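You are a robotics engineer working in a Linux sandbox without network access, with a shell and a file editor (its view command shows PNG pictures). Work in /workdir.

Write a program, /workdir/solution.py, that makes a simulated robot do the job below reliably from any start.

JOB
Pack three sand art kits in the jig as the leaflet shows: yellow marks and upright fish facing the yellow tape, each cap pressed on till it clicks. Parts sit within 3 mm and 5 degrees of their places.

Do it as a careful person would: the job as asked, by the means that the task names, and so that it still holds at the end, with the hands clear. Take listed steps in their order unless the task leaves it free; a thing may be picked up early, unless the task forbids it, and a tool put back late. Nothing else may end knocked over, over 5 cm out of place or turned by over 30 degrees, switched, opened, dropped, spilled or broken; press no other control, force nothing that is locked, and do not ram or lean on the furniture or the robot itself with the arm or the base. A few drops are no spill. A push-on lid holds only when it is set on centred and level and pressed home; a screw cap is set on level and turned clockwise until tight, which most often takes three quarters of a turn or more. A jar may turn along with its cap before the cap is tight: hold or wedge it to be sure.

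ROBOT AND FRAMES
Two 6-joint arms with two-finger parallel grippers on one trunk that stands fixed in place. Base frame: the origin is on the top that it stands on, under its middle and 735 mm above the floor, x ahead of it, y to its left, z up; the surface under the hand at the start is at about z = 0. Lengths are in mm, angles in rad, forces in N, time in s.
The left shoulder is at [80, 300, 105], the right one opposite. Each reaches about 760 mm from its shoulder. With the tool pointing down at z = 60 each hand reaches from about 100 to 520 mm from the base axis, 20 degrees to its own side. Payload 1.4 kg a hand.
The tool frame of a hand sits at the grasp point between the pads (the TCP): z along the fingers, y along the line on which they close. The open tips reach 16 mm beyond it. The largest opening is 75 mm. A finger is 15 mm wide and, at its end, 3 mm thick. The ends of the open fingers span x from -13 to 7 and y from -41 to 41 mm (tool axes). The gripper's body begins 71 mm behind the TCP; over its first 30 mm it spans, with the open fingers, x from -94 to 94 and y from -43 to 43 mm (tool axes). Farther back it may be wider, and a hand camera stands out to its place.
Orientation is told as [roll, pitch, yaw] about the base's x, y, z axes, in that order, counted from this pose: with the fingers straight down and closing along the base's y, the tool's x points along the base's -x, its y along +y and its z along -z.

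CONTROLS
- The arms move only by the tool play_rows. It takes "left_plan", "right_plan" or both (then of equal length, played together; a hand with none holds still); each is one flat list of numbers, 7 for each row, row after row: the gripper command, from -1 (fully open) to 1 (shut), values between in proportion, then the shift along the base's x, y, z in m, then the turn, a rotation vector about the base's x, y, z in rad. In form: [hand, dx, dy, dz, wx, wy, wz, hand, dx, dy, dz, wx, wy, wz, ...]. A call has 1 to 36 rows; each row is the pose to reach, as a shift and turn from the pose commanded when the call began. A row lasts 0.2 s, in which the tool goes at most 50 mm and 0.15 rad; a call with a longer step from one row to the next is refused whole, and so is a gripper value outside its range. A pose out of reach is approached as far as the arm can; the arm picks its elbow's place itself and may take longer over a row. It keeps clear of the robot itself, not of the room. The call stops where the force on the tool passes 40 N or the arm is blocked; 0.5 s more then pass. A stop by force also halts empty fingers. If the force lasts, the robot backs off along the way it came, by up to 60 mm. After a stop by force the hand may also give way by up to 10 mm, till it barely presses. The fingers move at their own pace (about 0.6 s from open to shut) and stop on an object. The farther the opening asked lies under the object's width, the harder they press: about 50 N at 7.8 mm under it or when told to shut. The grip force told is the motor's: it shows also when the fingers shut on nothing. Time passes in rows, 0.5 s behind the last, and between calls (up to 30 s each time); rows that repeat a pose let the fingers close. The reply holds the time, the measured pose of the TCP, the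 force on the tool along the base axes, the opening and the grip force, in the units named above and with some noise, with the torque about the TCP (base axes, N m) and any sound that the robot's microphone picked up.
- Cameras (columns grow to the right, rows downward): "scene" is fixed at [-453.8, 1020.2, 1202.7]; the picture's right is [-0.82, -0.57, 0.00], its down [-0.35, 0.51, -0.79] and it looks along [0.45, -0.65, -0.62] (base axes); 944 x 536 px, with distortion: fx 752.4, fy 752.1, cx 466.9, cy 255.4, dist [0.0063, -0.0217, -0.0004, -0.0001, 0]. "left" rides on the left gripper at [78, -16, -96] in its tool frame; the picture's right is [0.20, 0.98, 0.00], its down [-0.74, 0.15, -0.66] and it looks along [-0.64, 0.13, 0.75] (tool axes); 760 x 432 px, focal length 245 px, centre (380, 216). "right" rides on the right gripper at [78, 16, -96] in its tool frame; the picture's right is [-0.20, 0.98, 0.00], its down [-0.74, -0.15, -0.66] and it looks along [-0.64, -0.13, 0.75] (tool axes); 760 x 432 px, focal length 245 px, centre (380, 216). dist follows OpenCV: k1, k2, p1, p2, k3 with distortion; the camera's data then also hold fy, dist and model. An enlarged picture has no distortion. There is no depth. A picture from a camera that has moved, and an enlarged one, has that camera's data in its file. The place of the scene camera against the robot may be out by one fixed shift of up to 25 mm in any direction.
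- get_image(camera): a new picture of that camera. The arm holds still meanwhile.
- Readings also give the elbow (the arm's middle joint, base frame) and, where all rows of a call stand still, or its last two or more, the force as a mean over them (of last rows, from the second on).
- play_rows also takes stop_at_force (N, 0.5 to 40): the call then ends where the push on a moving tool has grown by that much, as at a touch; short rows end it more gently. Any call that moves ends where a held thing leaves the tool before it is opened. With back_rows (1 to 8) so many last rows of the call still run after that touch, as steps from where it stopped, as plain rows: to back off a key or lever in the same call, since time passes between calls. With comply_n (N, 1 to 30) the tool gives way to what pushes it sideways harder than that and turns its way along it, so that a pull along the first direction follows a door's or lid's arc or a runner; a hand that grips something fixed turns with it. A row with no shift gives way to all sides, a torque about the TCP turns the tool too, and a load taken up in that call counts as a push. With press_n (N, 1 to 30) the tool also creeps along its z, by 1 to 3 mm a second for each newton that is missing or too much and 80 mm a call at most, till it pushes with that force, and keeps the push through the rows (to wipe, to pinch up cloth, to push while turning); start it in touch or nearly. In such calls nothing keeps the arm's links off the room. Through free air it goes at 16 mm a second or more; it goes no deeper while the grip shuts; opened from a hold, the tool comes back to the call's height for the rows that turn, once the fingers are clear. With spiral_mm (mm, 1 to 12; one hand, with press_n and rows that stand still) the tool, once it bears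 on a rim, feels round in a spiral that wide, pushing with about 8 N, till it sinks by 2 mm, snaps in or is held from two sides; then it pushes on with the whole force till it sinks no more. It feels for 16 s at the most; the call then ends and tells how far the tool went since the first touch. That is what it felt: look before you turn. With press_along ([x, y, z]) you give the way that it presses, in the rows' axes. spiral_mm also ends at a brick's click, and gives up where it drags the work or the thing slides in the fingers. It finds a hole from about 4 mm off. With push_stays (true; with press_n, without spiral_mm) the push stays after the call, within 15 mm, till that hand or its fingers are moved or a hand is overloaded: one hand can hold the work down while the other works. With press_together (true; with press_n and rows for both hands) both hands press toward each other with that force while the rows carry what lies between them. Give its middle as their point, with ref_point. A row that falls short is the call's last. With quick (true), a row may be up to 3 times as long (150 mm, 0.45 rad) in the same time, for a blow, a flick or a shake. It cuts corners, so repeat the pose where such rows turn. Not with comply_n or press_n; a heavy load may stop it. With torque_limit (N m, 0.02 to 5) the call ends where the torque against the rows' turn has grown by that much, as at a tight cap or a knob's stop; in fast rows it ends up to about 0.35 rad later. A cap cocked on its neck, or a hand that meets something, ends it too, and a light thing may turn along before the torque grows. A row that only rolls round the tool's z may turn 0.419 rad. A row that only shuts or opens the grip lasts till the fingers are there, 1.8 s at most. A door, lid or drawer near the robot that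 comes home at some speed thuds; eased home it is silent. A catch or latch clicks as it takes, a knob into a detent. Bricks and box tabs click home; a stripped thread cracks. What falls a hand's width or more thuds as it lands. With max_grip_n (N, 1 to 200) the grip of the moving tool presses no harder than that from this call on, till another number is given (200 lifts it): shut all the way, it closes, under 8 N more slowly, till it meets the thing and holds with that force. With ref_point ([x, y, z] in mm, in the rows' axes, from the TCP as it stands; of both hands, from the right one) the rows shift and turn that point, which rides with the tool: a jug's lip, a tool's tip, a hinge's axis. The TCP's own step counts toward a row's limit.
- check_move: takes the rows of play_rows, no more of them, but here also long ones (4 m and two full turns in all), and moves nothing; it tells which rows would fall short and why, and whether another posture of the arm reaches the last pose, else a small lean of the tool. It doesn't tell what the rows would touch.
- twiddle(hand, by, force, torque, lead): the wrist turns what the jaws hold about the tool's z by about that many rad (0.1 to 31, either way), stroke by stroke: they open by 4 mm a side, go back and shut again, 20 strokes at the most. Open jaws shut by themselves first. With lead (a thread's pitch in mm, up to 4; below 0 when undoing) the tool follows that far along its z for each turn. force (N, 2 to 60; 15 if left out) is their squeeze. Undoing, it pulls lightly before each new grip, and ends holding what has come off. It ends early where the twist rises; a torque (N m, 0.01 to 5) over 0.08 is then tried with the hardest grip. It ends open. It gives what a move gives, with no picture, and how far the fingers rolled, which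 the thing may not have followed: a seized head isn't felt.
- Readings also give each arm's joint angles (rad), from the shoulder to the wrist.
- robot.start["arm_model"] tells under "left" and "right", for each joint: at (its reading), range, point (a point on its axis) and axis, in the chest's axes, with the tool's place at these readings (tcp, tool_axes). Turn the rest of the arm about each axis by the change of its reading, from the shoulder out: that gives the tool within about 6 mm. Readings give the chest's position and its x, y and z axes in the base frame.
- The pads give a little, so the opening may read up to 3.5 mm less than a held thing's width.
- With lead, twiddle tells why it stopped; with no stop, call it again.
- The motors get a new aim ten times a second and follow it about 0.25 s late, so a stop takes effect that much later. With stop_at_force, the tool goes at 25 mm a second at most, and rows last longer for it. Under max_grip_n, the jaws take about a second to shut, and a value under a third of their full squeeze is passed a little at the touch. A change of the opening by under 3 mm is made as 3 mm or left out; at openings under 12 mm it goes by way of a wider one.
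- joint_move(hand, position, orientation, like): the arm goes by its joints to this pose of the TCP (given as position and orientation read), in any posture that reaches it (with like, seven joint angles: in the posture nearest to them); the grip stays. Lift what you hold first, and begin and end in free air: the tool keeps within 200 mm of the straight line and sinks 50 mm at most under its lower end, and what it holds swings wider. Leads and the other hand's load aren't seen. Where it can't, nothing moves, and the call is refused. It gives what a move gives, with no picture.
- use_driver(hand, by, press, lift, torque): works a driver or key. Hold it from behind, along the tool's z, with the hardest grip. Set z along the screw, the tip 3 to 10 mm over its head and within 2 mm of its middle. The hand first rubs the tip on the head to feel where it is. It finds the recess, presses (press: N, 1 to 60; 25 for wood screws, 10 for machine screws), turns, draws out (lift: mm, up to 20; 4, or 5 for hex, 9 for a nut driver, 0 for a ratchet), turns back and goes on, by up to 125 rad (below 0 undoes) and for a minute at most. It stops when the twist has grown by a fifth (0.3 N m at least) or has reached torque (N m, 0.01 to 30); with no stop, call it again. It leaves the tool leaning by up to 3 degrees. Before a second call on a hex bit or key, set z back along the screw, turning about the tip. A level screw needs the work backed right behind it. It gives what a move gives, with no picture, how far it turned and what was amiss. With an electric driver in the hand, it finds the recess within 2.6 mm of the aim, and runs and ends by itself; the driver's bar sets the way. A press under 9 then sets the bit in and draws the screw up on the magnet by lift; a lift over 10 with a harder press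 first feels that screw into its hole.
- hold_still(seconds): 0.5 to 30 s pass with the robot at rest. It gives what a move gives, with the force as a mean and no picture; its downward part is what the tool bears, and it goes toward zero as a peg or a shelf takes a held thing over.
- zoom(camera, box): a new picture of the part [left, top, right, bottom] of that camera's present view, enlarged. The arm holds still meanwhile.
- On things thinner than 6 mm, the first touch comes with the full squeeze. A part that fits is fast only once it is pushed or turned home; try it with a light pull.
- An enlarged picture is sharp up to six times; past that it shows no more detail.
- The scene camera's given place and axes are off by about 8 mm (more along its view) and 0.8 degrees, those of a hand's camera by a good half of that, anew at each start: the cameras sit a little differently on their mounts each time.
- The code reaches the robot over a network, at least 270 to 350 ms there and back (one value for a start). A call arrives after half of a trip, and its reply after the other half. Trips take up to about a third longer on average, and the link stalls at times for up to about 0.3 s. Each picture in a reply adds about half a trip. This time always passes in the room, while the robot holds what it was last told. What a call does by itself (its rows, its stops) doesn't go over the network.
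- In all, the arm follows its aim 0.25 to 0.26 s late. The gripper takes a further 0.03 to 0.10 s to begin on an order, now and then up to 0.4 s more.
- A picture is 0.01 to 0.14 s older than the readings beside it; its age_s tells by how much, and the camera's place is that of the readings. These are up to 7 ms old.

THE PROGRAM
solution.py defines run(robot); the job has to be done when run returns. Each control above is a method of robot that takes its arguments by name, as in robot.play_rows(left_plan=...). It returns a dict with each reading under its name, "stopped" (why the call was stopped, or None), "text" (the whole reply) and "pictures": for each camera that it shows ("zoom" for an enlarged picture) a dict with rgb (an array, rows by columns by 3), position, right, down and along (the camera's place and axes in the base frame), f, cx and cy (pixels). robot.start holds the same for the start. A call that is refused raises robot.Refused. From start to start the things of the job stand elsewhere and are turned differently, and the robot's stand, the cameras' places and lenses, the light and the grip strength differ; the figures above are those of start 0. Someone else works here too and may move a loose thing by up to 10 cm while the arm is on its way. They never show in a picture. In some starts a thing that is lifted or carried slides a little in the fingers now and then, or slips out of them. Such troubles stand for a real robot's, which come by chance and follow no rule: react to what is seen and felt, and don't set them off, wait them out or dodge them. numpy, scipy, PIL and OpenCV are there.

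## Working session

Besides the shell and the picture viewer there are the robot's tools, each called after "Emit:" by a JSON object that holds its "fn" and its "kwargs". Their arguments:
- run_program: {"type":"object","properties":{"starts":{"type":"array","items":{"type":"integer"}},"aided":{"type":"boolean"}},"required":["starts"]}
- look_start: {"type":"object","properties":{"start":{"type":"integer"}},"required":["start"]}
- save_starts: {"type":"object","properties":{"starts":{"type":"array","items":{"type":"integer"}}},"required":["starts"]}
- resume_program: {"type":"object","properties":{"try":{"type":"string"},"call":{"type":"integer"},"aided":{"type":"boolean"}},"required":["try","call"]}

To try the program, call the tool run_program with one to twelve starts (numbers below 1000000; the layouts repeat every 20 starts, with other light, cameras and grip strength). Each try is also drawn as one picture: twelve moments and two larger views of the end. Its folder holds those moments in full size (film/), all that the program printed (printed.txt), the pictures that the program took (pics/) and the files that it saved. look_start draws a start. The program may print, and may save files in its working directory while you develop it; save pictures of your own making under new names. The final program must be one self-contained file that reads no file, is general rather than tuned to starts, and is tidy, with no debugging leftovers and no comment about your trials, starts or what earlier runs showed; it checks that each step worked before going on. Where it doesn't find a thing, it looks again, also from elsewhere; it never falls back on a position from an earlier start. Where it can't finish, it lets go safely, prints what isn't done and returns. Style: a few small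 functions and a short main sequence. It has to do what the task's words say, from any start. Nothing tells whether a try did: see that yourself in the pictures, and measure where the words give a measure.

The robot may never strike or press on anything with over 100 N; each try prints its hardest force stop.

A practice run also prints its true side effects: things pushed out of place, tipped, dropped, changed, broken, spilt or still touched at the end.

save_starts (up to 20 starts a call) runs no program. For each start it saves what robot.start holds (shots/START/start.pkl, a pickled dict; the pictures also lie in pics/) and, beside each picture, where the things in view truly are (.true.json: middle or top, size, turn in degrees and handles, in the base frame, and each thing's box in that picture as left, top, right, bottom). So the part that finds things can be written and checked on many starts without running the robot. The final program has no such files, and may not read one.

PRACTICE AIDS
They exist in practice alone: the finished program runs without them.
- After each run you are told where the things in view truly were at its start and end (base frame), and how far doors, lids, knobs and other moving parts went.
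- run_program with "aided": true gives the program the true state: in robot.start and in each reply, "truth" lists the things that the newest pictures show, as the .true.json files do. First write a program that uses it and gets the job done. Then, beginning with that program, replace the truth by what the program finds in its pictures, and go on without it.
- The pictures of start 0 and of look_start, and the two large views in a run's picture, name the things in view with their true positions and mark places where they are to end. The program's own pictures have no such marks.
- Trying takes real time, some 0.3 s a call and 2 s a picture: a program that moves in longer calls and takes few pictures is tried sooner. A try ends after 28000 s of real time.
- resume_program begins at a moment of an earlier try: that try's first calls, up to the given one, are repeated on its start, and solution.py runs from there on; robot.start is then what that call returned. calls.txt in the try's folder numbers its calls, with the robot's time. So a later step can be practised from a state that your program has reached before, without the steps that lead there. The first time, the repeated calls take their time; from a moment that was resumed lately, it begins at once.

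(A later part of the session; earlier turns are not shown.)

View /workdir/v/b.png

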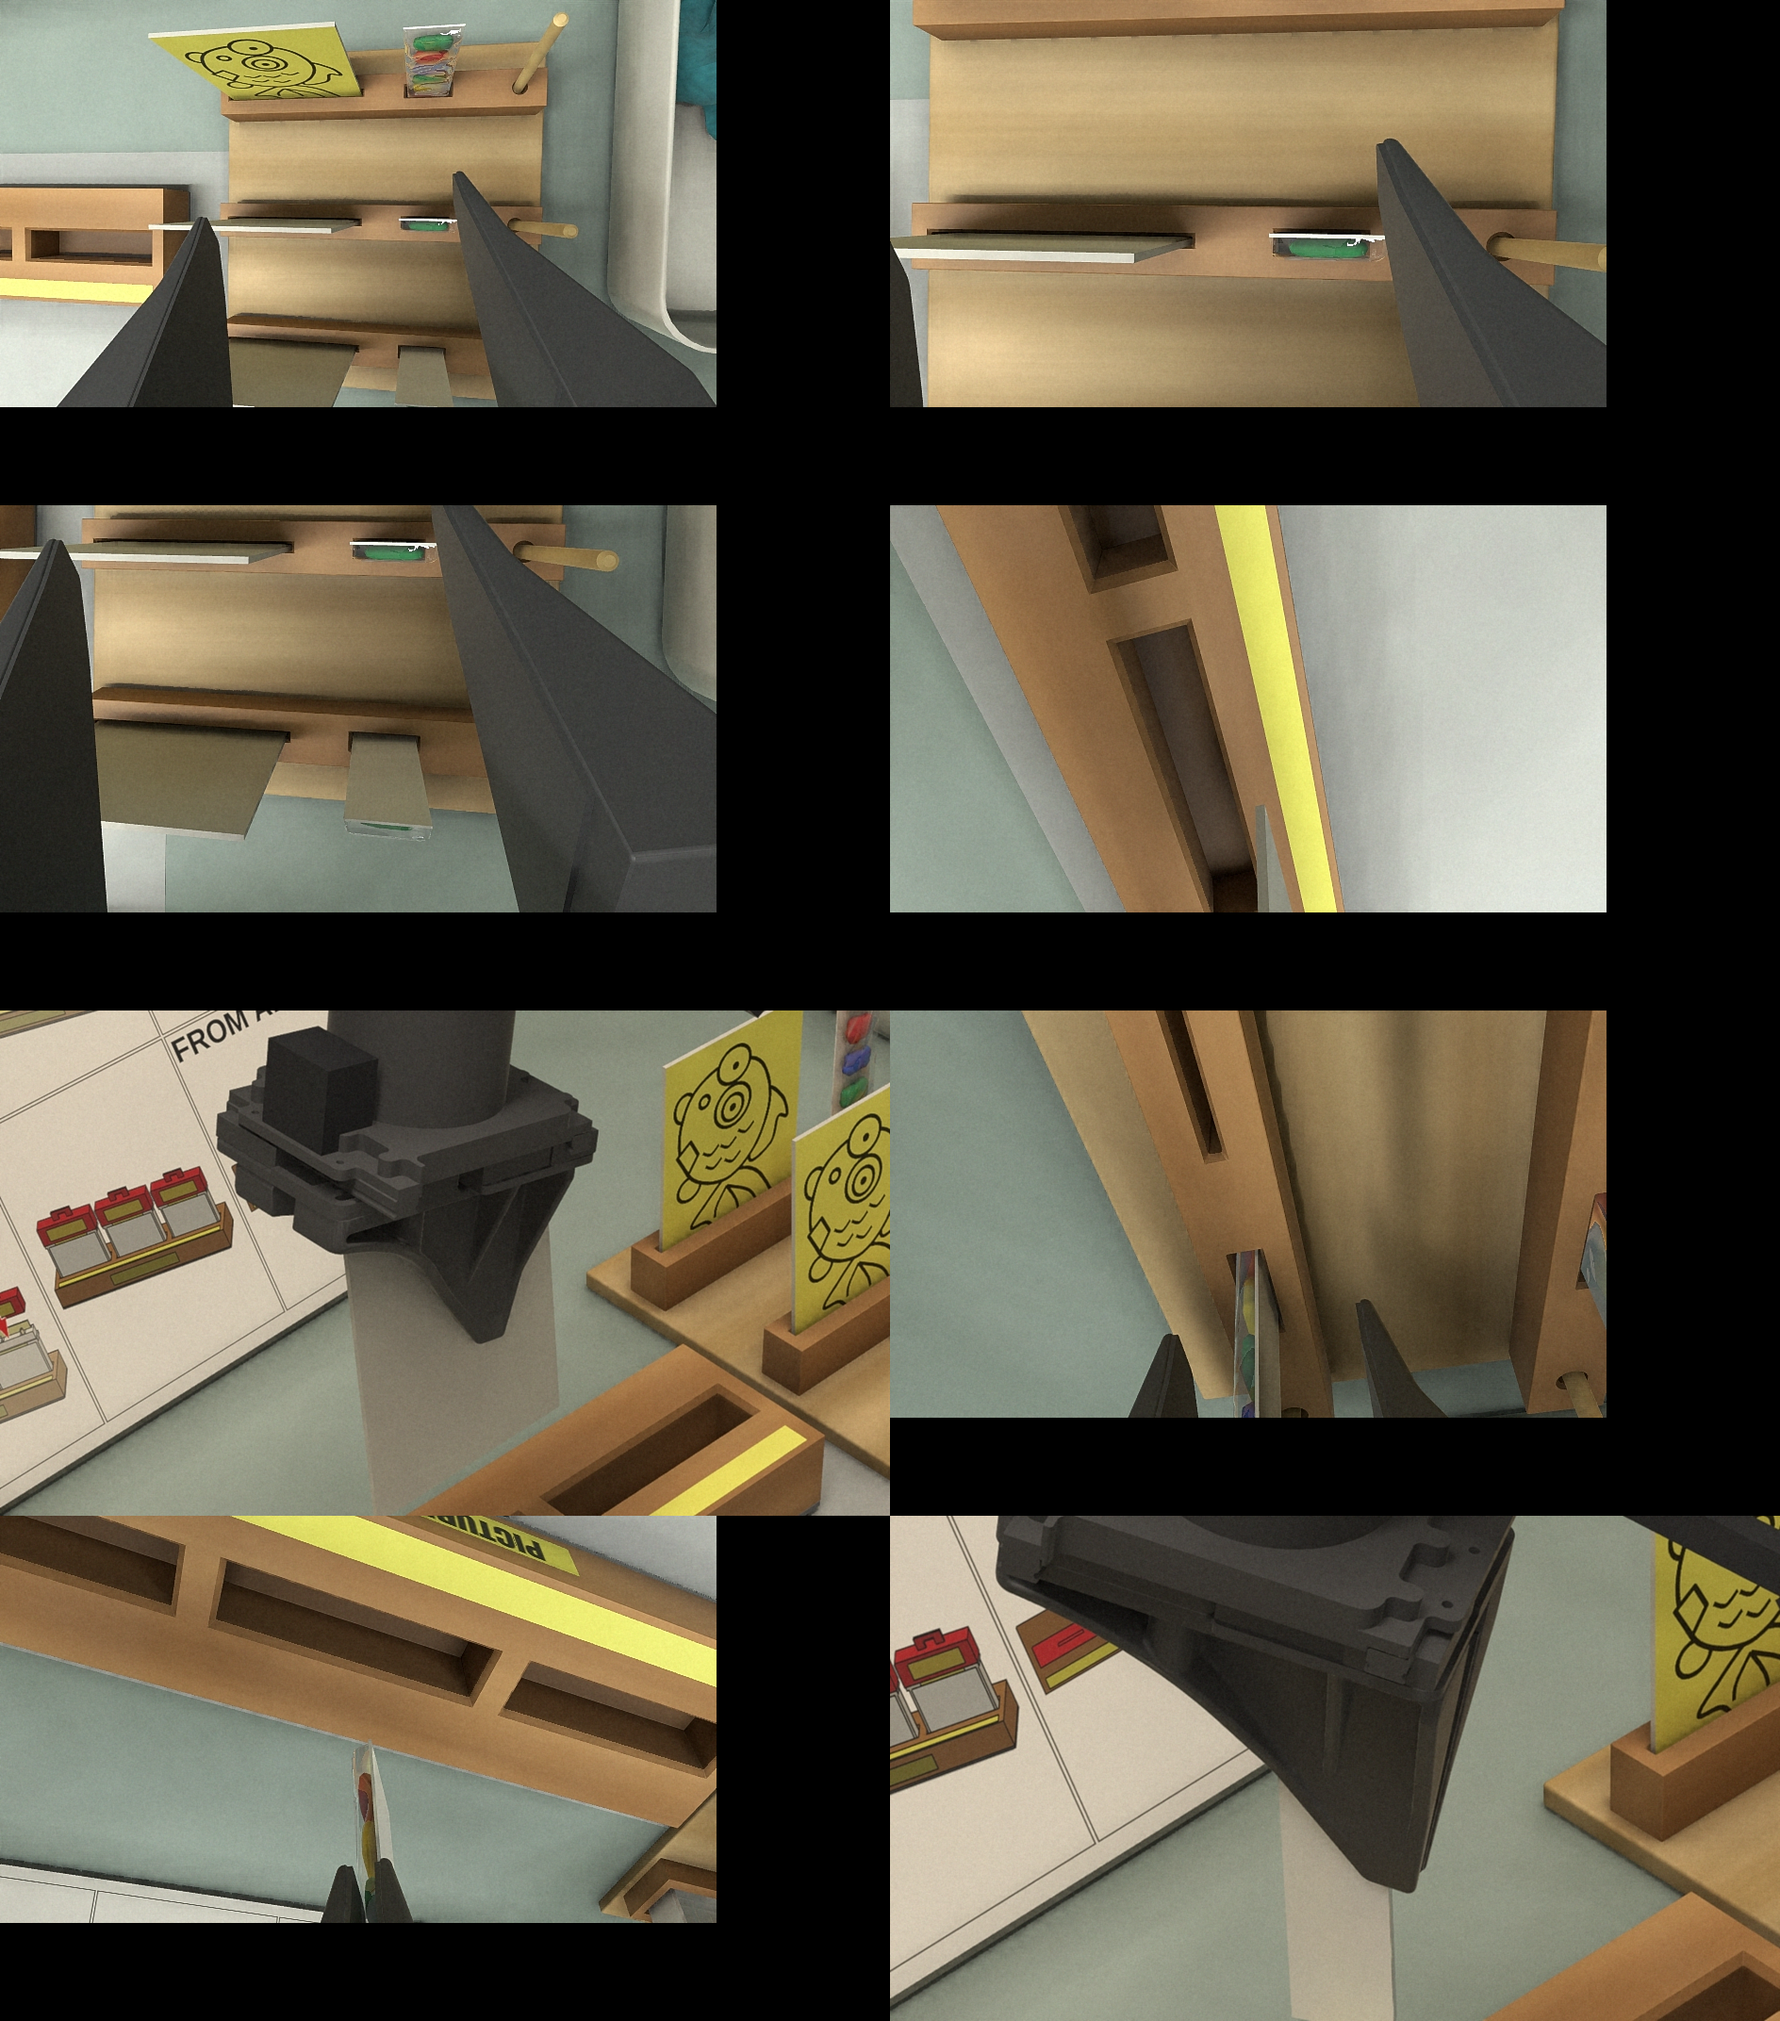

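```bash
cd /workdir && ls && wc -l src/*.py devtail.py && cat build.sh && cat src/a_head.py src/b_shapes.py
```

```text
__pycache__
an1.py
build.sh
dev.py
devtail.py
dry.py
exp2.py
exp3.py
exp_base.py
g1.py
g2.py
g3.py
g4.py
g5.py
g6.py
g7.py
g8.py
g9.py
h1.py
h2.py
h3.py
h4.py
k1.py
kin.py
lg.py
mock.py
p1.py
p2.py
p3.py
pics
rep.py
runs
sheet.py
shots
solution.py
src
start0
t1.py
t2.py
v
   73 src/a_head.py
  112 src/b_shapes.py
  206 src/c_vision.py
   42 src/d_kinematics.py
   99 src/e_belief.py
   90 src/f_room.py
  140 src/g_plan.py
  126 src/h_arm.py
   87 src/i_cell.py
   48 src/j_survey.py
  184 src/k_act.py
   67 devtail.py
 1274 total
#!/bin/bash
cd /workdir; if [ "$1" = final ]; then cat src/[a-z]_*.py > solution.py; else cat src/[a-z]_*.py devtail.py > solution.py; fi; python -m py_compile solution.py && wc -l solution.py
"""Packs three sand art kits in the jig, in the order of the leaflet.

Lengths are in mm.  A pose is a 4x4 matrix.  A part's own frame stands in the middle of its foot:
x to the right as seen from its front, y to its back, z up.
"""
import functools
import itertools
from collections import namedtuple

import cv2
import numpy as np
from scipy.optimize import linear_sum_assignment
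from scipy.spatial.transform import Rotation

RNG = np.random.default_rng(0)


class Setback(Exception):
    """A step didn't work; the robot takes stock and plans anew."""


# ---------------------------------------------------------------- poses

def shift(x=0.0, y=0.0, z=0.0):
    step = np.stack(np.broadcast_arrays(x, y, z), -1)
    pose = np.tile(np.eye(4), step.shape[:-1] + (1, 1))
    pose[..., :3, 3] = step
    return pose


def turn(axis, degrees):
    pose = np.eye(4)
    pose[:3, :3] = Rotation.from_euler(axis, degrees, degrees=True).as_matrix()
    return pose


def twist(step):
    """The poses for steps of the form [x, y, z, rotation vector]."""
    step = np.asarray(step, float)
    pose = np.zeros(step.shape[:-1] + (4, 4))
    pose[..., :3, :3] = Rotation.from_rotvec(step[..., 3:].reshape(-1, 3)).as_matrix().reshape(step.shape[:-1] + (3, 3))
    pose[..., :3, 3], pose[..., 3, 3] = step[..., :3], 1
    return pose


def untwist(pose):
    return np.concatenate([pose[..., :3, 3], Rotation.from_matrix(pose[..., :3, :3]).as_rotvec()], -1)


def inv(pose):
    return np.linalg.inv(pose)


def dot(a, b):
    return (a * b).sum(-1)


def apply(pose, points):
    return points @ np.swapaxes(pose[..., :3, :3], -1, -2) + pose[..., None, :3, 3]


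def yaw_of(pose):
    return np.degrees(np.arctan2(pose[1, 0], pose[0, 0]))


def spread(frame, mm=1.0, degrees=np.degrees(1)):
    """Six columns: steps of these sizes along and about the axes of a frame."""
    axes, origin = frame[:3, :3], frame[:3, 3]
    steps = np.block([[axes, np.cross(origin, axes.T).T], [np.zeros((3, 3)), axes]])
    return steps * np.r_[np.ones(3) * mm, np.ones(3) * np.radians(degrees)]


HERE, DOWN, UP = np.eye(4), turn('y', 180), np.array([0.0, 0.0, 1.0])


# ---------------------------------------------------------------- shapes

COLOURS = dict(table=(165, 178, 170), brown=(190, 130, 78), pit=(95, 58, 32), tape=(250, 245, 95),
               wood=(215, 178, 120), bar=(165, 115, 72), white=(228, 224, 218), hole=(125, 120, 112),
               red=(205, 45, 50), label=(225, 210, 65), fish=(235, 235, 75), card=(205, 200, 185),
               stick=(245, 205, 125), blister=(190, 190, 185), black=(45, 45, 45),
               paper=(250, 240, 225), green=(85, 175, 105), grey=(205, 198, 185))
OPPONENT = np.array([[0.25, 0.25, 0.25], [1, -1, 0], [0.4, 0.4, -0.8]], np.float32).T


class Shape:
    """A thing's faces, each a quadrilateral with a paint, marks along their edges, and the boxes
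    (x0, x1, y0, y1, z0, z1) that it fills."""

    def __init__(self, faces, boxes=None):
        self.faces, self.quads = faces, np.array([quad for quad, _ in faces], float)
        self.paint = np.array([paint for _, paint in faces])
        self.bounds = np.c_[self.quads.min((0, 1)), self.quads.max((0, 1))]
        self.boxes = np.reshape(boxes or self.bounds, (-1, 3, 2))
        ends = {tuple(sorted([tuple(a), tuple(b)])) for quad in self.quads.round(3)
                for a, b in zip(quad, np.roll(quad, 1, 0)) if (a != b).any()}
        marks, steps = [], []
        for a, b in np.array(sorted(ends)):
            count = int(np.linalg.norm(b - a) / 0.6) + 1
            marks.append(a + np.outer(np.arange(count) + 0.5, b - a) / count)
            steps.append(np.tile((b - a) / count, (count, 1)))
        self.marks, self.steps = np.concatenate(marks), np.concatenate(steps)

    def carrying(self, riders):
        return Shape(self.faces + [face for shape, pose in riders for face in placed(shape.faces, pose)]) if riders else self


def ring(x0, x1, y0, y1, z):
    return np.array([[x0, y0, z], [x1, y0, z], [x1, y1, z], [x0, y1, z]], float)


def loft(low, high, paints):
    """The faces between two rings; of a box, these are its front, right, back and left."""
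    paints = itertools.cycle(paints.split())
    return [([low[i - 1], low[i], high[i], high[i - 1]], next(paints)) for i in np.roll(range(len(low)), -1)]


def block(x0, x1, y0, y1, z0, z1, paint, sides=None):
    low, high = ring(x0, x1, y0, y1, z0), ring(x0, x1, y0, y1, z1)
    return loft(low, high, sides or paint) + [(high, paint), (low[::-1], paint)]


def hollow(x, y, length, width, top, depth, bevel, paint, inside):
    """An opening in a top face, with a bevelled mouth."""
    mouth, neck, floor = [ring(x - length / 2 - b, x + length / 2 + b, y - width / 2 - b, y + width / 2 + b, z)
                          for b, z in ((bevel, top), (0, top - bevel), (0, top - depth))]
    return ([(mouth, 'opening'), (floor, inside)] + loft(floor[::-1], neck[::-1], inside)
            + (loft(neck[::-1], mouth[::-1], paint) if bevel else []))


def sticker(x0, x1, y, z0, z1, paint):
    """A patch on a front face."""
    return [([[x0, y, z0], [x1, y, z0], [x1, y, z1], [x0, y, z1]], paint)]


def rod(radius, length, paint):
    angles = np.arange(12) * np.pi / 6
    low = np.c_[radius * np.cos(angles), radius * np.sin(angles), np.zeros(12)]
    high = low + (0, 0, length)
    fans = [[0, i, i + 1, i + 2] for i in range(1, 11, 2)]
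    return loft(low, high, paint) + [(high[fan], paint) for fan in fans] + [(low[fan[::-1]], paint) for fan in fans]


def placed(faces, pose):
    return [(apply(pose, np.array(quad, float)), paint) for quad, paint in faces]


ROWS = (-80, 0, 80)
POCKETS = (-110, 0, 110)
JIG = Shape(block(-167.5, 167.5, -40, 40, 0, 40, 'brown') + sticker(-65.4, 65.4, -40.05, 9.8, 30.6, 'label')
            + [(ring(-160.4, 160.4, -37.15, -24.95, 40.05), 'tape')]
            + [face for x in POCKETS for face in hollow(x, 0, 95.1, 19.95, 40, 29.5, 2.25, 'brown', 'pit')])
RACK = Shape(block(-105, 105, -115, 115, 0, 8.5, 'wood')
             + [face for y in ROWS for face in block(-100, 100, y - 11, y + 11, 8.5, 33.5, 'bar')
                + hollow(-50, y, 88.9, 4.8, 33.5, 21, 0, 'bar', 'pit') + hollow(33, y, 28.9, 8.5, 33.5, 21, 0, 'bar', 'pit')],
             [(-105, 105, -115, 115, 0, 8.5)] + [(-100, 100, y - 11, y + 11, 0, 33.5) for y in ROWS])
TRAY = Shape(block(-114.5, 114.5, -114.5, 114.5, 0, 9, 'wood')
             + [face for y in ROWS for face in block(4, 112, y - 17, y + 17, 9, 25, 'bar')
                + hollow(58, y, 97, 22.4, 25, 14, 0, 'bar', 'pit')],
             [(-114.5, 114.5, -114.5, 114.5, 0, 9)] + [(4, 112, y - 17, y + 17, 0, 25) for y in ROWS])
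CASE = Shape(block(-47, 47, -9.5, 9.5, 0, 89.1, 'white', 'clear white')
             + block(-49, 49, -11.35, 11.35, 89.1, 93.6, 'white') + sticker(-30, 30, -11.4, 89.4, 93.3, 'tape')
             + block(-47, 47, -9.6, 9.6, 93.6, 108, 'white') + hollow(0, 5.6, 87.6, 3.8, 108, 14, 0.7, 'white', 'hole')
             + hollow(-22, -2.73, 28.7, 9.3, 108, 14, 0.7, 'white', 'hole')
             + hollow(28.05, -2.71, 8.3, 9.3, 108, 14, 0.7, 'white', 'hole'))
BOARD = Shape(block(-42.5, 42.5, -1, 1, 0, 117, 'white', 'fish white card white'))
STRIP = Shape(block(-12.5, 12.5, -3, 3, 0, 110, 'blister', 'blister blister card blister'))
STICK = Shape(rod(3, 112, 'stick'))
CAP = Shape(block(-49.5, 49.5, -12, 12, 0, 32.5, 'red') + block(-18, 18, -1.3, 1.3, 32.5, 47.5, 'red')
            + sticker(-35.1, 35.1, -12.1, 4.1, 25.6, 'label'),
            [(-49.5, 49.5, -12, 12, 0, 32.5), (-18, 18, -1.3, 1.3, 0, 47.5)])
LEAFLET = Shape(block(-211, 211, 0, 3, 0, 302, 'paper'), [(-211, 211, 0, 150, 0, 302)])
GREEN_BASKET = Shape(block(-89, 89, -148, 148, 0, 62, 'green'), [(-90, 90, -150, 150, 0, 75)])
GREY_BASKET = Shape(block(-111, 111, -147, 147, 0, 68, 'grey'), [(-112, 112, -150, 150, 0, 90)])


@functools.cache
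def fingers(gap):
    """The gripper in its tool frame, as the hand's camera sees it."""
    rings = [np.array([[far, 0, z], [near, 0, z], [near, thick, z], [far, min(thick, 4), z]]) for z, near, far, thick
             in ((-63, 7.5, -75, 25), (-45, 7.5, -48.9, 20.05), (-10.6, 7.15, -26.2, 6.33), (16, 6.05, -6.25, 2.66))]
    faces = placed(loft(*rings[:2], 'clear') + loft(*rings[1:3], 'black') + loft(*rings[2:], 'black')
                   + [(rings[3], 'black')], shift(y=gap / 2))
    return Shape(faces + [(quad[::-1] * (1, -1, 1), paint) for quad, paint in faces]
                 + block(-94, 15, -43, 43, -100, -63, 'clear'))
```

```bash
cd /workdir && cat src/c_vision.py src/e_belief.py
```

```text
# ---------------------------------------------------------------- seeing

Fit = namedtuple('Fit', 'merit count pose weight pull')


class View:
    """A picture and the pose of its camera."""

    def __init__(self, picture):
        self.pose = np.eye(4)
        axes = np.stack([picture['right'], picture['down'], picture['along']], 1)
        self.pose[:3, :3], self.pose[:3, 3] = Rotation.from_matrix(axes).as_matrix(), picture['position']
        self.f, self.centre = picture['f'], np.array([picture['cx'], picture['cy']]) - 0.5
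        self.rgb = picture['rgb'].astype(np.float32)
        self.size = np.array(self.rgb.shape[1::-1])
        self.blurs = {}

    def pixels(self, points):
        """Where points, given in the camera's frame, lie in the picture."""
        return points[..., :2] / np.maximum(points[..., 2:], 1.0) * self.f + self.centre

    def rays(self, pixels):
        return np.c_[(pixels - self.centre) / self.f, np.ones(len(pixels))]

    def shows(self, points):
        pixels = self.pixels(points)
        return (points[..., 2] > 15) & np.all((pixels > 3) & (pixels < self.size - 4), -1)

    def sample(self, pixels, blur, log=False):
        if (blur, log) not in self.blurs:
            soft = cv2.GaussianBlur(self.rgb, (0, 0), blur)
            self.blurs[blur, log] = tone(soft) if log else soft
        return cv2.remap(self.blurs[blur, log], pixels.astype(np.float32), None, cv2.INTER_LINEAR,
                         borderMode=cv2.BORDER_REPLICATE)


def tone(rgb):
    """Brightness and two hues, whose differences depend on neither exposure nor colour cast."""
    return np.log(rgb + np.float32(12)) @ OPPONENT


class Backdrop:
    """What a camera should see round some rays, of things that stand on the table."""

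    def __init__(self, things, camera, rays, margin):
        quads = np.concatenate([apply(inv(camera) @ pose, shape.quads) for shape, pose in things])
        paint = np.concatenate([shape.paint for shape, _ in things])
        normal = np.cross(quads[:, 2] - quads[:, 0], quads[:, 3] - quads[:, 1])
        normal /= np.linalg.norm(normal, axis=1, keepdims=True)
        offset = dot(normal, quads[:, 0])
        seen = (offset < 0) & (quads[..., 2].max(1) > 0)
        seen &= (quads[..., :2] > quads[..., 2:] * (rays[:, :2].min(0) - margin)).any(1).all(1)
        seen &= (quads[..., :2] < quads[..., 2:] * (rays[:, :2].max(0) + margin)).any(1).all(1)
        self.sides = np.cross(np.roll(quads, -1, 1), quads)[seen].transpose(1, 2, 0).astype(np.float32)
        self.normal, self.offset = normal[seen].astype(np.float32), offset[seen].astype(np.float32)
        self.opening = paint[seen] == 'opening'
        light = np.where(paint[seen] == 'black', 1, 0.68 + 0.32 * normal[seen] @ camera[2, :3])
        colours = np.array([COLOURS.get(name, (np.nan,) * 3) for name in paint[seen]]).reshape(-1, 3)
        self.tones = tone(np.vstack([colours * light[:, None], COLOURS['table']]))

    def cast(self, rays):
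        """The depth and the tone that each ray meets; the tone is NaN where it can't be foretold."""
        rays = rays.astype(np.float32)
        within = np.all([rays @ side >= 0 for side in self.sides], 0)
        depth = np.where(within, self.offset / np.minimum(rays @ self.normal.T, -1e-9), np.inf)
        for column in np.flatnonzero(self.opening):
            rows = np.flatnonzero(within[:, column])
            level = depth[rows, column, None]
            depth[rows] = np.where((depth[rows] > level - 0.01) & (depth[rows] < level + 0.01), np.inf, depth[rows])
        depth = np.c_[depth, np.full(len(rays), 1e9)]
        return depth.min(1), self.tones[depth.argmin(1)]


def outline(view, shape, pose, others, reach, count):
    """Points on a thing's visible edges: their places in its frame, the normals in the picture and
    the change of tone between `reach` pixels to either side."""
    local = inv(view.pose) @ pose
    points = apply(local, shape.marks)
    pixels = view.pixels(points)
    step = view.pixels(points + shape.steps @ local[:3, :3].T) - pixels
    length = (np.linalg.norm(step, axis=1) + 1e-9) * view.shows(points)
    pitch = max(3.0, length.sum() / (8 * count))
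    chosen = np.flatnonzero(np.diff(np.floor(np.cumsum(length) / pitch), prepend=0))
    if not len(chosen):
        return np.zeros((0, 3)), np.zeros((0, 2)), np.zeros((0, 3))
    rays = view.rays(pixels[chosen])
    backdrop = Backdrop([(shape, pose)] + others, view.pose, rays, (reach + 3) / view.f)
    chosen = chosen[backdrop.cast(rays)[0] > points[chosen, 2] - 0.3]
    normal = step[chosen, ::-1] * (-1, 1) / length[chosen, None]
    ahead, behind, *wide = [backdrop.cast(view.rays(pixels[chosen] + normal * r))[1]
                            for r in (reach, -reach, reach + 3, -reach - 3)]
    change = ahead - behind
    useful = np.flatnonzero((np.linalg.norm(change, axis=1) > 0.04) & np.isfinite(sum(wide)[:, 0]))
    useful = useful[np.unique(np.linspace(0, len(useful) - 1, min(count, len(useful))).astype(int))]
    return shape.marks[chosen[useful]], normal[useful], change[useful].astype(np.float32)


def agreement(view, poses, edges, reach):
    """For each pose, from -1 to 1, how well the picture shows the outline there."""
    marks, normal, change = edges
    if len(marks) < 8:
        return np.zeros(len(poses))
    local = (inv(view.pose) @ poses).astype(np.float32)
    x, y, z = [local[:, row] @ np.c_[marks, np.ones(len(marks))].T.astype(np.float32) for row in range(3)]
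    scale = np.float32(view.f) / np.maximum(z, 1)
    ahead, behind = [view.sample(cv2.merge([x * scale + dx, y * scale + dy]), reach / 2, True)
                     for dx, dy in np.float32([view.centre + normal * r for r in (reach, -reach)]).transpose(0, 2, 1)]
    seen = cv2.split(ahead - behind)
    size = dot(change, change)
    match = 2 * sum(a * b for a, b in zip(seen, change.T)) / (sum(a * a for a in seen) + size + 0.002)
    weight = np.minimum(np.sqrt(size), 0.4)
    return match @ weight / weight.sum()


def search(view, shape, guess, others, doubt):
    """Narrows a cloud of poses round a guess down to the one that fits the picture best."""
    marks = outline(view, shape, guess, others, 2, 60)[0]
    if len(marks) < 8:
        return guess
    cloud = RNG.normal(size=(3000, doubt.shape[1]))
    moved = view.pixels(apply(inv(view.pose) @ guess @ twist(cloud[:200] @ doubt.T), marks))
    width = np.median(np.linalg.norm(moved - np.median(moved, 0), axis=2))
    extent = np.ptp(np.median(moved, 0), axis=0).max()
    reach, best = 2.0 ** np.clip(np.round(np.log2(min(width / 3, extent / 16) + 1e-6)), 1, 4), guess
    while reach >= 2:
        edges = outline(view, shape, best, others, reach, 130)
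        for _ in range(3):
            poses = guess @ twist(cloud @ doubt.T)
            score = agreement(view, poses, edges, reach) - 0.003 * dot(cloud, cloud)
            order = np.argsort(-score)[:40]
            best, elite = poses[order[0]], cloud[order]
            pick = RNG.integers(40, size=(3, 700))
            cloud = np.vstack([elite, elite[pick[0]] + RNG.uniform(0, 0.7, (700, 1)) * (elite[pick[1]] - elite[pick[2]])
                               + RNG.normal(size=(700, cloud.shape[1])) * 0.25 * reach / max(width, reach)])
        reach /= 2
    return best


def edge_offsets(view, pose, edges):
    """For each outline point: how it moves across the edge with the pose, and the places and
    strengths of the like edges that the picture shows near it."""
    marks, normal, change = edges
    local = inv(view.pose) @ pose
    pixels = view.pixels(apply(local, marks))
    moved = view.pixels(apply(local @ twist(np.diag([1e-2] * 3 + [1e-4] * 3)), marks)) - pixels
    slope = np.einsum('knc,nc->nk', moved, normal) / ([1e-2] * 3 + [1e-4] * 3)
    across = np.arange(-7, 7.1, 0.5)
    line = pixels[:, None] + across[:, None] * normal[:, None]
    profile = sum(view.sample(line + k * normal[:, None, ::-1] * (-1, 1), 0.8) for k in (-2, 0, 2)) / 3
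    rise = np.gradient(profile, 0.5, axis=1) / (profile.mean(1, keepdims=True) + 12) @ OPPONENT
    size = np.linalg.norm(change, axis=1, keepdims=True)
    rise = np.einsum('nsc,nc->ns', rise, change / size)
    before, here, after = rise[:, :-2], rise[:, 1:-1], rise[:, 2:]
    peak = (here > before) & (here >= after) & (here > 0.004)
    place = across[1:-1] + 0.25 * (after - before) / np.maximum(2 * here - before - after, 1e-6)
    return slope, np.where(peak, place, 99), np.where(peak, here ** 2 / (here ** 2 + 0.02 ** 2 + (0.1 * size) ** 2), 0)


def refine(views, shape, guess, pose, others, doubt):
    """Fits a thing's edges to a fraction of a pixel, weighed against the guess and its doubt.  Also gives
    what the pictures alone tell of the step from the guess: an information matrix and vector."""
    prior = inv(doubt @ doubt.T + np.diag([1e-6] * 3 + [1e-10] * 3))
    weight, pull = np.zeros((6, 6)), np.zeros(6)
    for widths in ((2.5, 2, 1.5, 1.2), (1.5, 1.2, 1, 0.8, 0.8)):
        found = [(view, outline(view, shape, pose, others, 1, 400)) for view in views]
        found = [edge_offsets(view, pose, edges) for view, edges in found if len(edges[0])]
        if not found:
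            break
        slope, place, strength = map(np.concatenate, zip(*found))
        away, step = untwist(inv(guess) @ pose), np.zeros(6)
        for width in np.repeat(widths, 2):
            share = strength * np.exp(-0.5 * ((place - (slope @ step)[:, None]) / width) ** 2)
            total = share.sum(1) + 1e-9
            aim, trust = (share * place).sum(1) / total, total / (total + 0.15) / 2.5 ** 2
            weight, pull = slope.T * trust @ slope, slope.T @ (trust * (aim + slope @ away))
            step = np.linalg.solve(weight + prior, pull) - away
        pose = pose @ twist(step)
    return pose, weight, pull


def fit(views, shape, riders, guess, others, doubt):
    """A thing's pose in some pictures from one place, with the things that ride on it as a help."""
    whole = shape.carrying(riders)
    start = search(views[0], whole, guess, others, doubt)
    carried = [(rider, start @ local) for rider, local in riders]
    pose, weight, pull = refine(views, shape, guess, start, others + carried, doubt)
    edges = outline(views[0], whole, pose, others, 2, 300)
    return Fit(agreement(views[0], pose[None], edges, 2)[0], len(edges[0]), pose, weight, pull)


def hunt(view, shape, rests, area):
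    """The likeliest poses of a thing that lies somewhere in an area (x0, x1, y0, y1), turned any way."""
    size, found = np.ptp(shape.bounds, axis=1).max(), []
    xs, ys = [np.arange(low + (high - low) % size / 2, high + 1, size) for low, high in np.reshape(area, (2, 2))]
    cloud = twist(RNG.uniform(-0.5, 0.5, (2500, 6)) * (size, size, 0, 0, 0, np.radians(30)))
    for x, y, yaw, rest in itertools.product(xs, ys, range(0, 360, 30), rests):
        middle = apply(inv(view.pose), np.array([[x, y, 0]]))
        if view.shows(middle)[0]:
            reach = max(2, round(size / 30 * view.f / middle[0, 2]))
            local = turn('z', yaw) @ rest
            poses = shift(x, y) @ cloud @ local
            scores = agreement(view, poses, outline(view, shape, shift(x, y) @ local, [], reach, 50), reach)
            found.append((scores.max(), poses[scores.argmax()]))
    return [pose for _, pose in sorted(found, key=lambda pair: -pair[0])[:10]]


# ---------------------------------------------------------------- what is where

class Belief:
    """One Kalman filter over the poses of all frames: things, arms and cameras."""

    def __init__(self):
        self.frames, self.cov = [], np.zeros((0, 0))

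    def slope(self, thing, viewer):
        """How a frame, as seen from another, moves along its own axes with each unknown."""
        slope = np.zeros((6, len(self.cov)))
        for frame, sign in ((thing, 1), (viewer, -1)):
            while frame:
                slope[:, frame.index] += sign * frame.screws()
                frame = frame.parent
        return spread(inv(thing.world())) @ slope

    def doubt(self, thing, viewer):
        slope = self.slope(thing, viewer)
        return np.linalg.cholesky(slope @ self.cov @ slope.T + np.diag([1e-4] * 3 + [1e-8] * 3))

    def learn(self, thing, viewer, found):
        """Takes in a fit; however sharp the picture, it is trusted to 0.25 mm and 0.2 degrees at best."""
        slope, floor = self.slope(thing, viewer), spread(HERE, 0.25, 0.2) ** 2
        shared = self.cov @ slope.T
        gain = shared @ inv(np.eye(6) + found.weight @ (slope @ shared + floor))
        self.cov = self.cov - gain @ found.weight @ shared.T
        self.cov = (self.cov + self.cov.T) / 2
        step = gain @ found.pull
        for frame in self.frames:
            frame.nudge(step[frame.index])


class Frame:
    """A pose on a parent frame, with six unknowns in the belief."""

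    def __init__(self, belief, parent, local, doubt):
        self.belief, self.index = belief, slice(len(belief.cov), len(belief.cov) + 6)
        belief.frames.append(self)
        belief.cov = np.pad(belief.cov, (0, 6))
        self.put(parent, local, doubt)

    def put(self, parent, local, doubt):
        self.parent, self.local = parent, local
        self.belief.cov[self.index] = self.belief.cov[:, self.index] = 0
        self.loosen(doubt)

    def loosen(self, doubt):
        self.belief.cov[self.index, self.index] += doubt @ doubt.T

    def fade(self, keep, doubt):
        """Lets an error that doesn't last give way to a new one."""
        self.local = twist(untwist(self.local) * keep)
        self.belief.cov[self.index] *= keep
        self.belief.cov[:, self.index] *= keep
        self.loosen(doubt * np.sqrt(1 - keep ** 2))

    def rides(self, frame):
        return self.parent is frame or bool(self.parent and self.parent.rides(frame))

    def world(self):
        return self.parent.world() @ self.local if self.parent else self.local

    def screws(self):
        return spread(self.world())

    def nudge(self, step):
        self.local = self.local @ twist(step)


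class Joints(Frame):
    """An arm's six joints; the unknowns are the errors of their readings."""

    def __init__(self, belief, base):
        self.read, self.error = np.zeros(6), np.zeros(6)
        super().__init__(belief, base, None, np.diag(np.radians([1.5, 1.5, 1.5, 2.5, 2.5, 3])))

    def origin(self):
        return self.parent.local[:3, 3]

    def world(self):
        return forward(self.origin(), self.read + self.error)[0]

    def screws(self):
        _, places, axes = forward(self.origin(), self.read + self.error)
        return np.r_[np.cross(places, axes).T, axes.T]

    def nudge(self, step):
        self.error = self.error + step


class Thing(Frame):
    """A frame with a shape.  A part must rise by `depth` to come free, and has a `seat` once it is packed."""

    def __init__(self, belief, shape, parent, local, doubt, depth=0):
        self.shape, self.depth, self.seat = shape, depth, None
        super().__init__(belief, parent, local, doubt)
```

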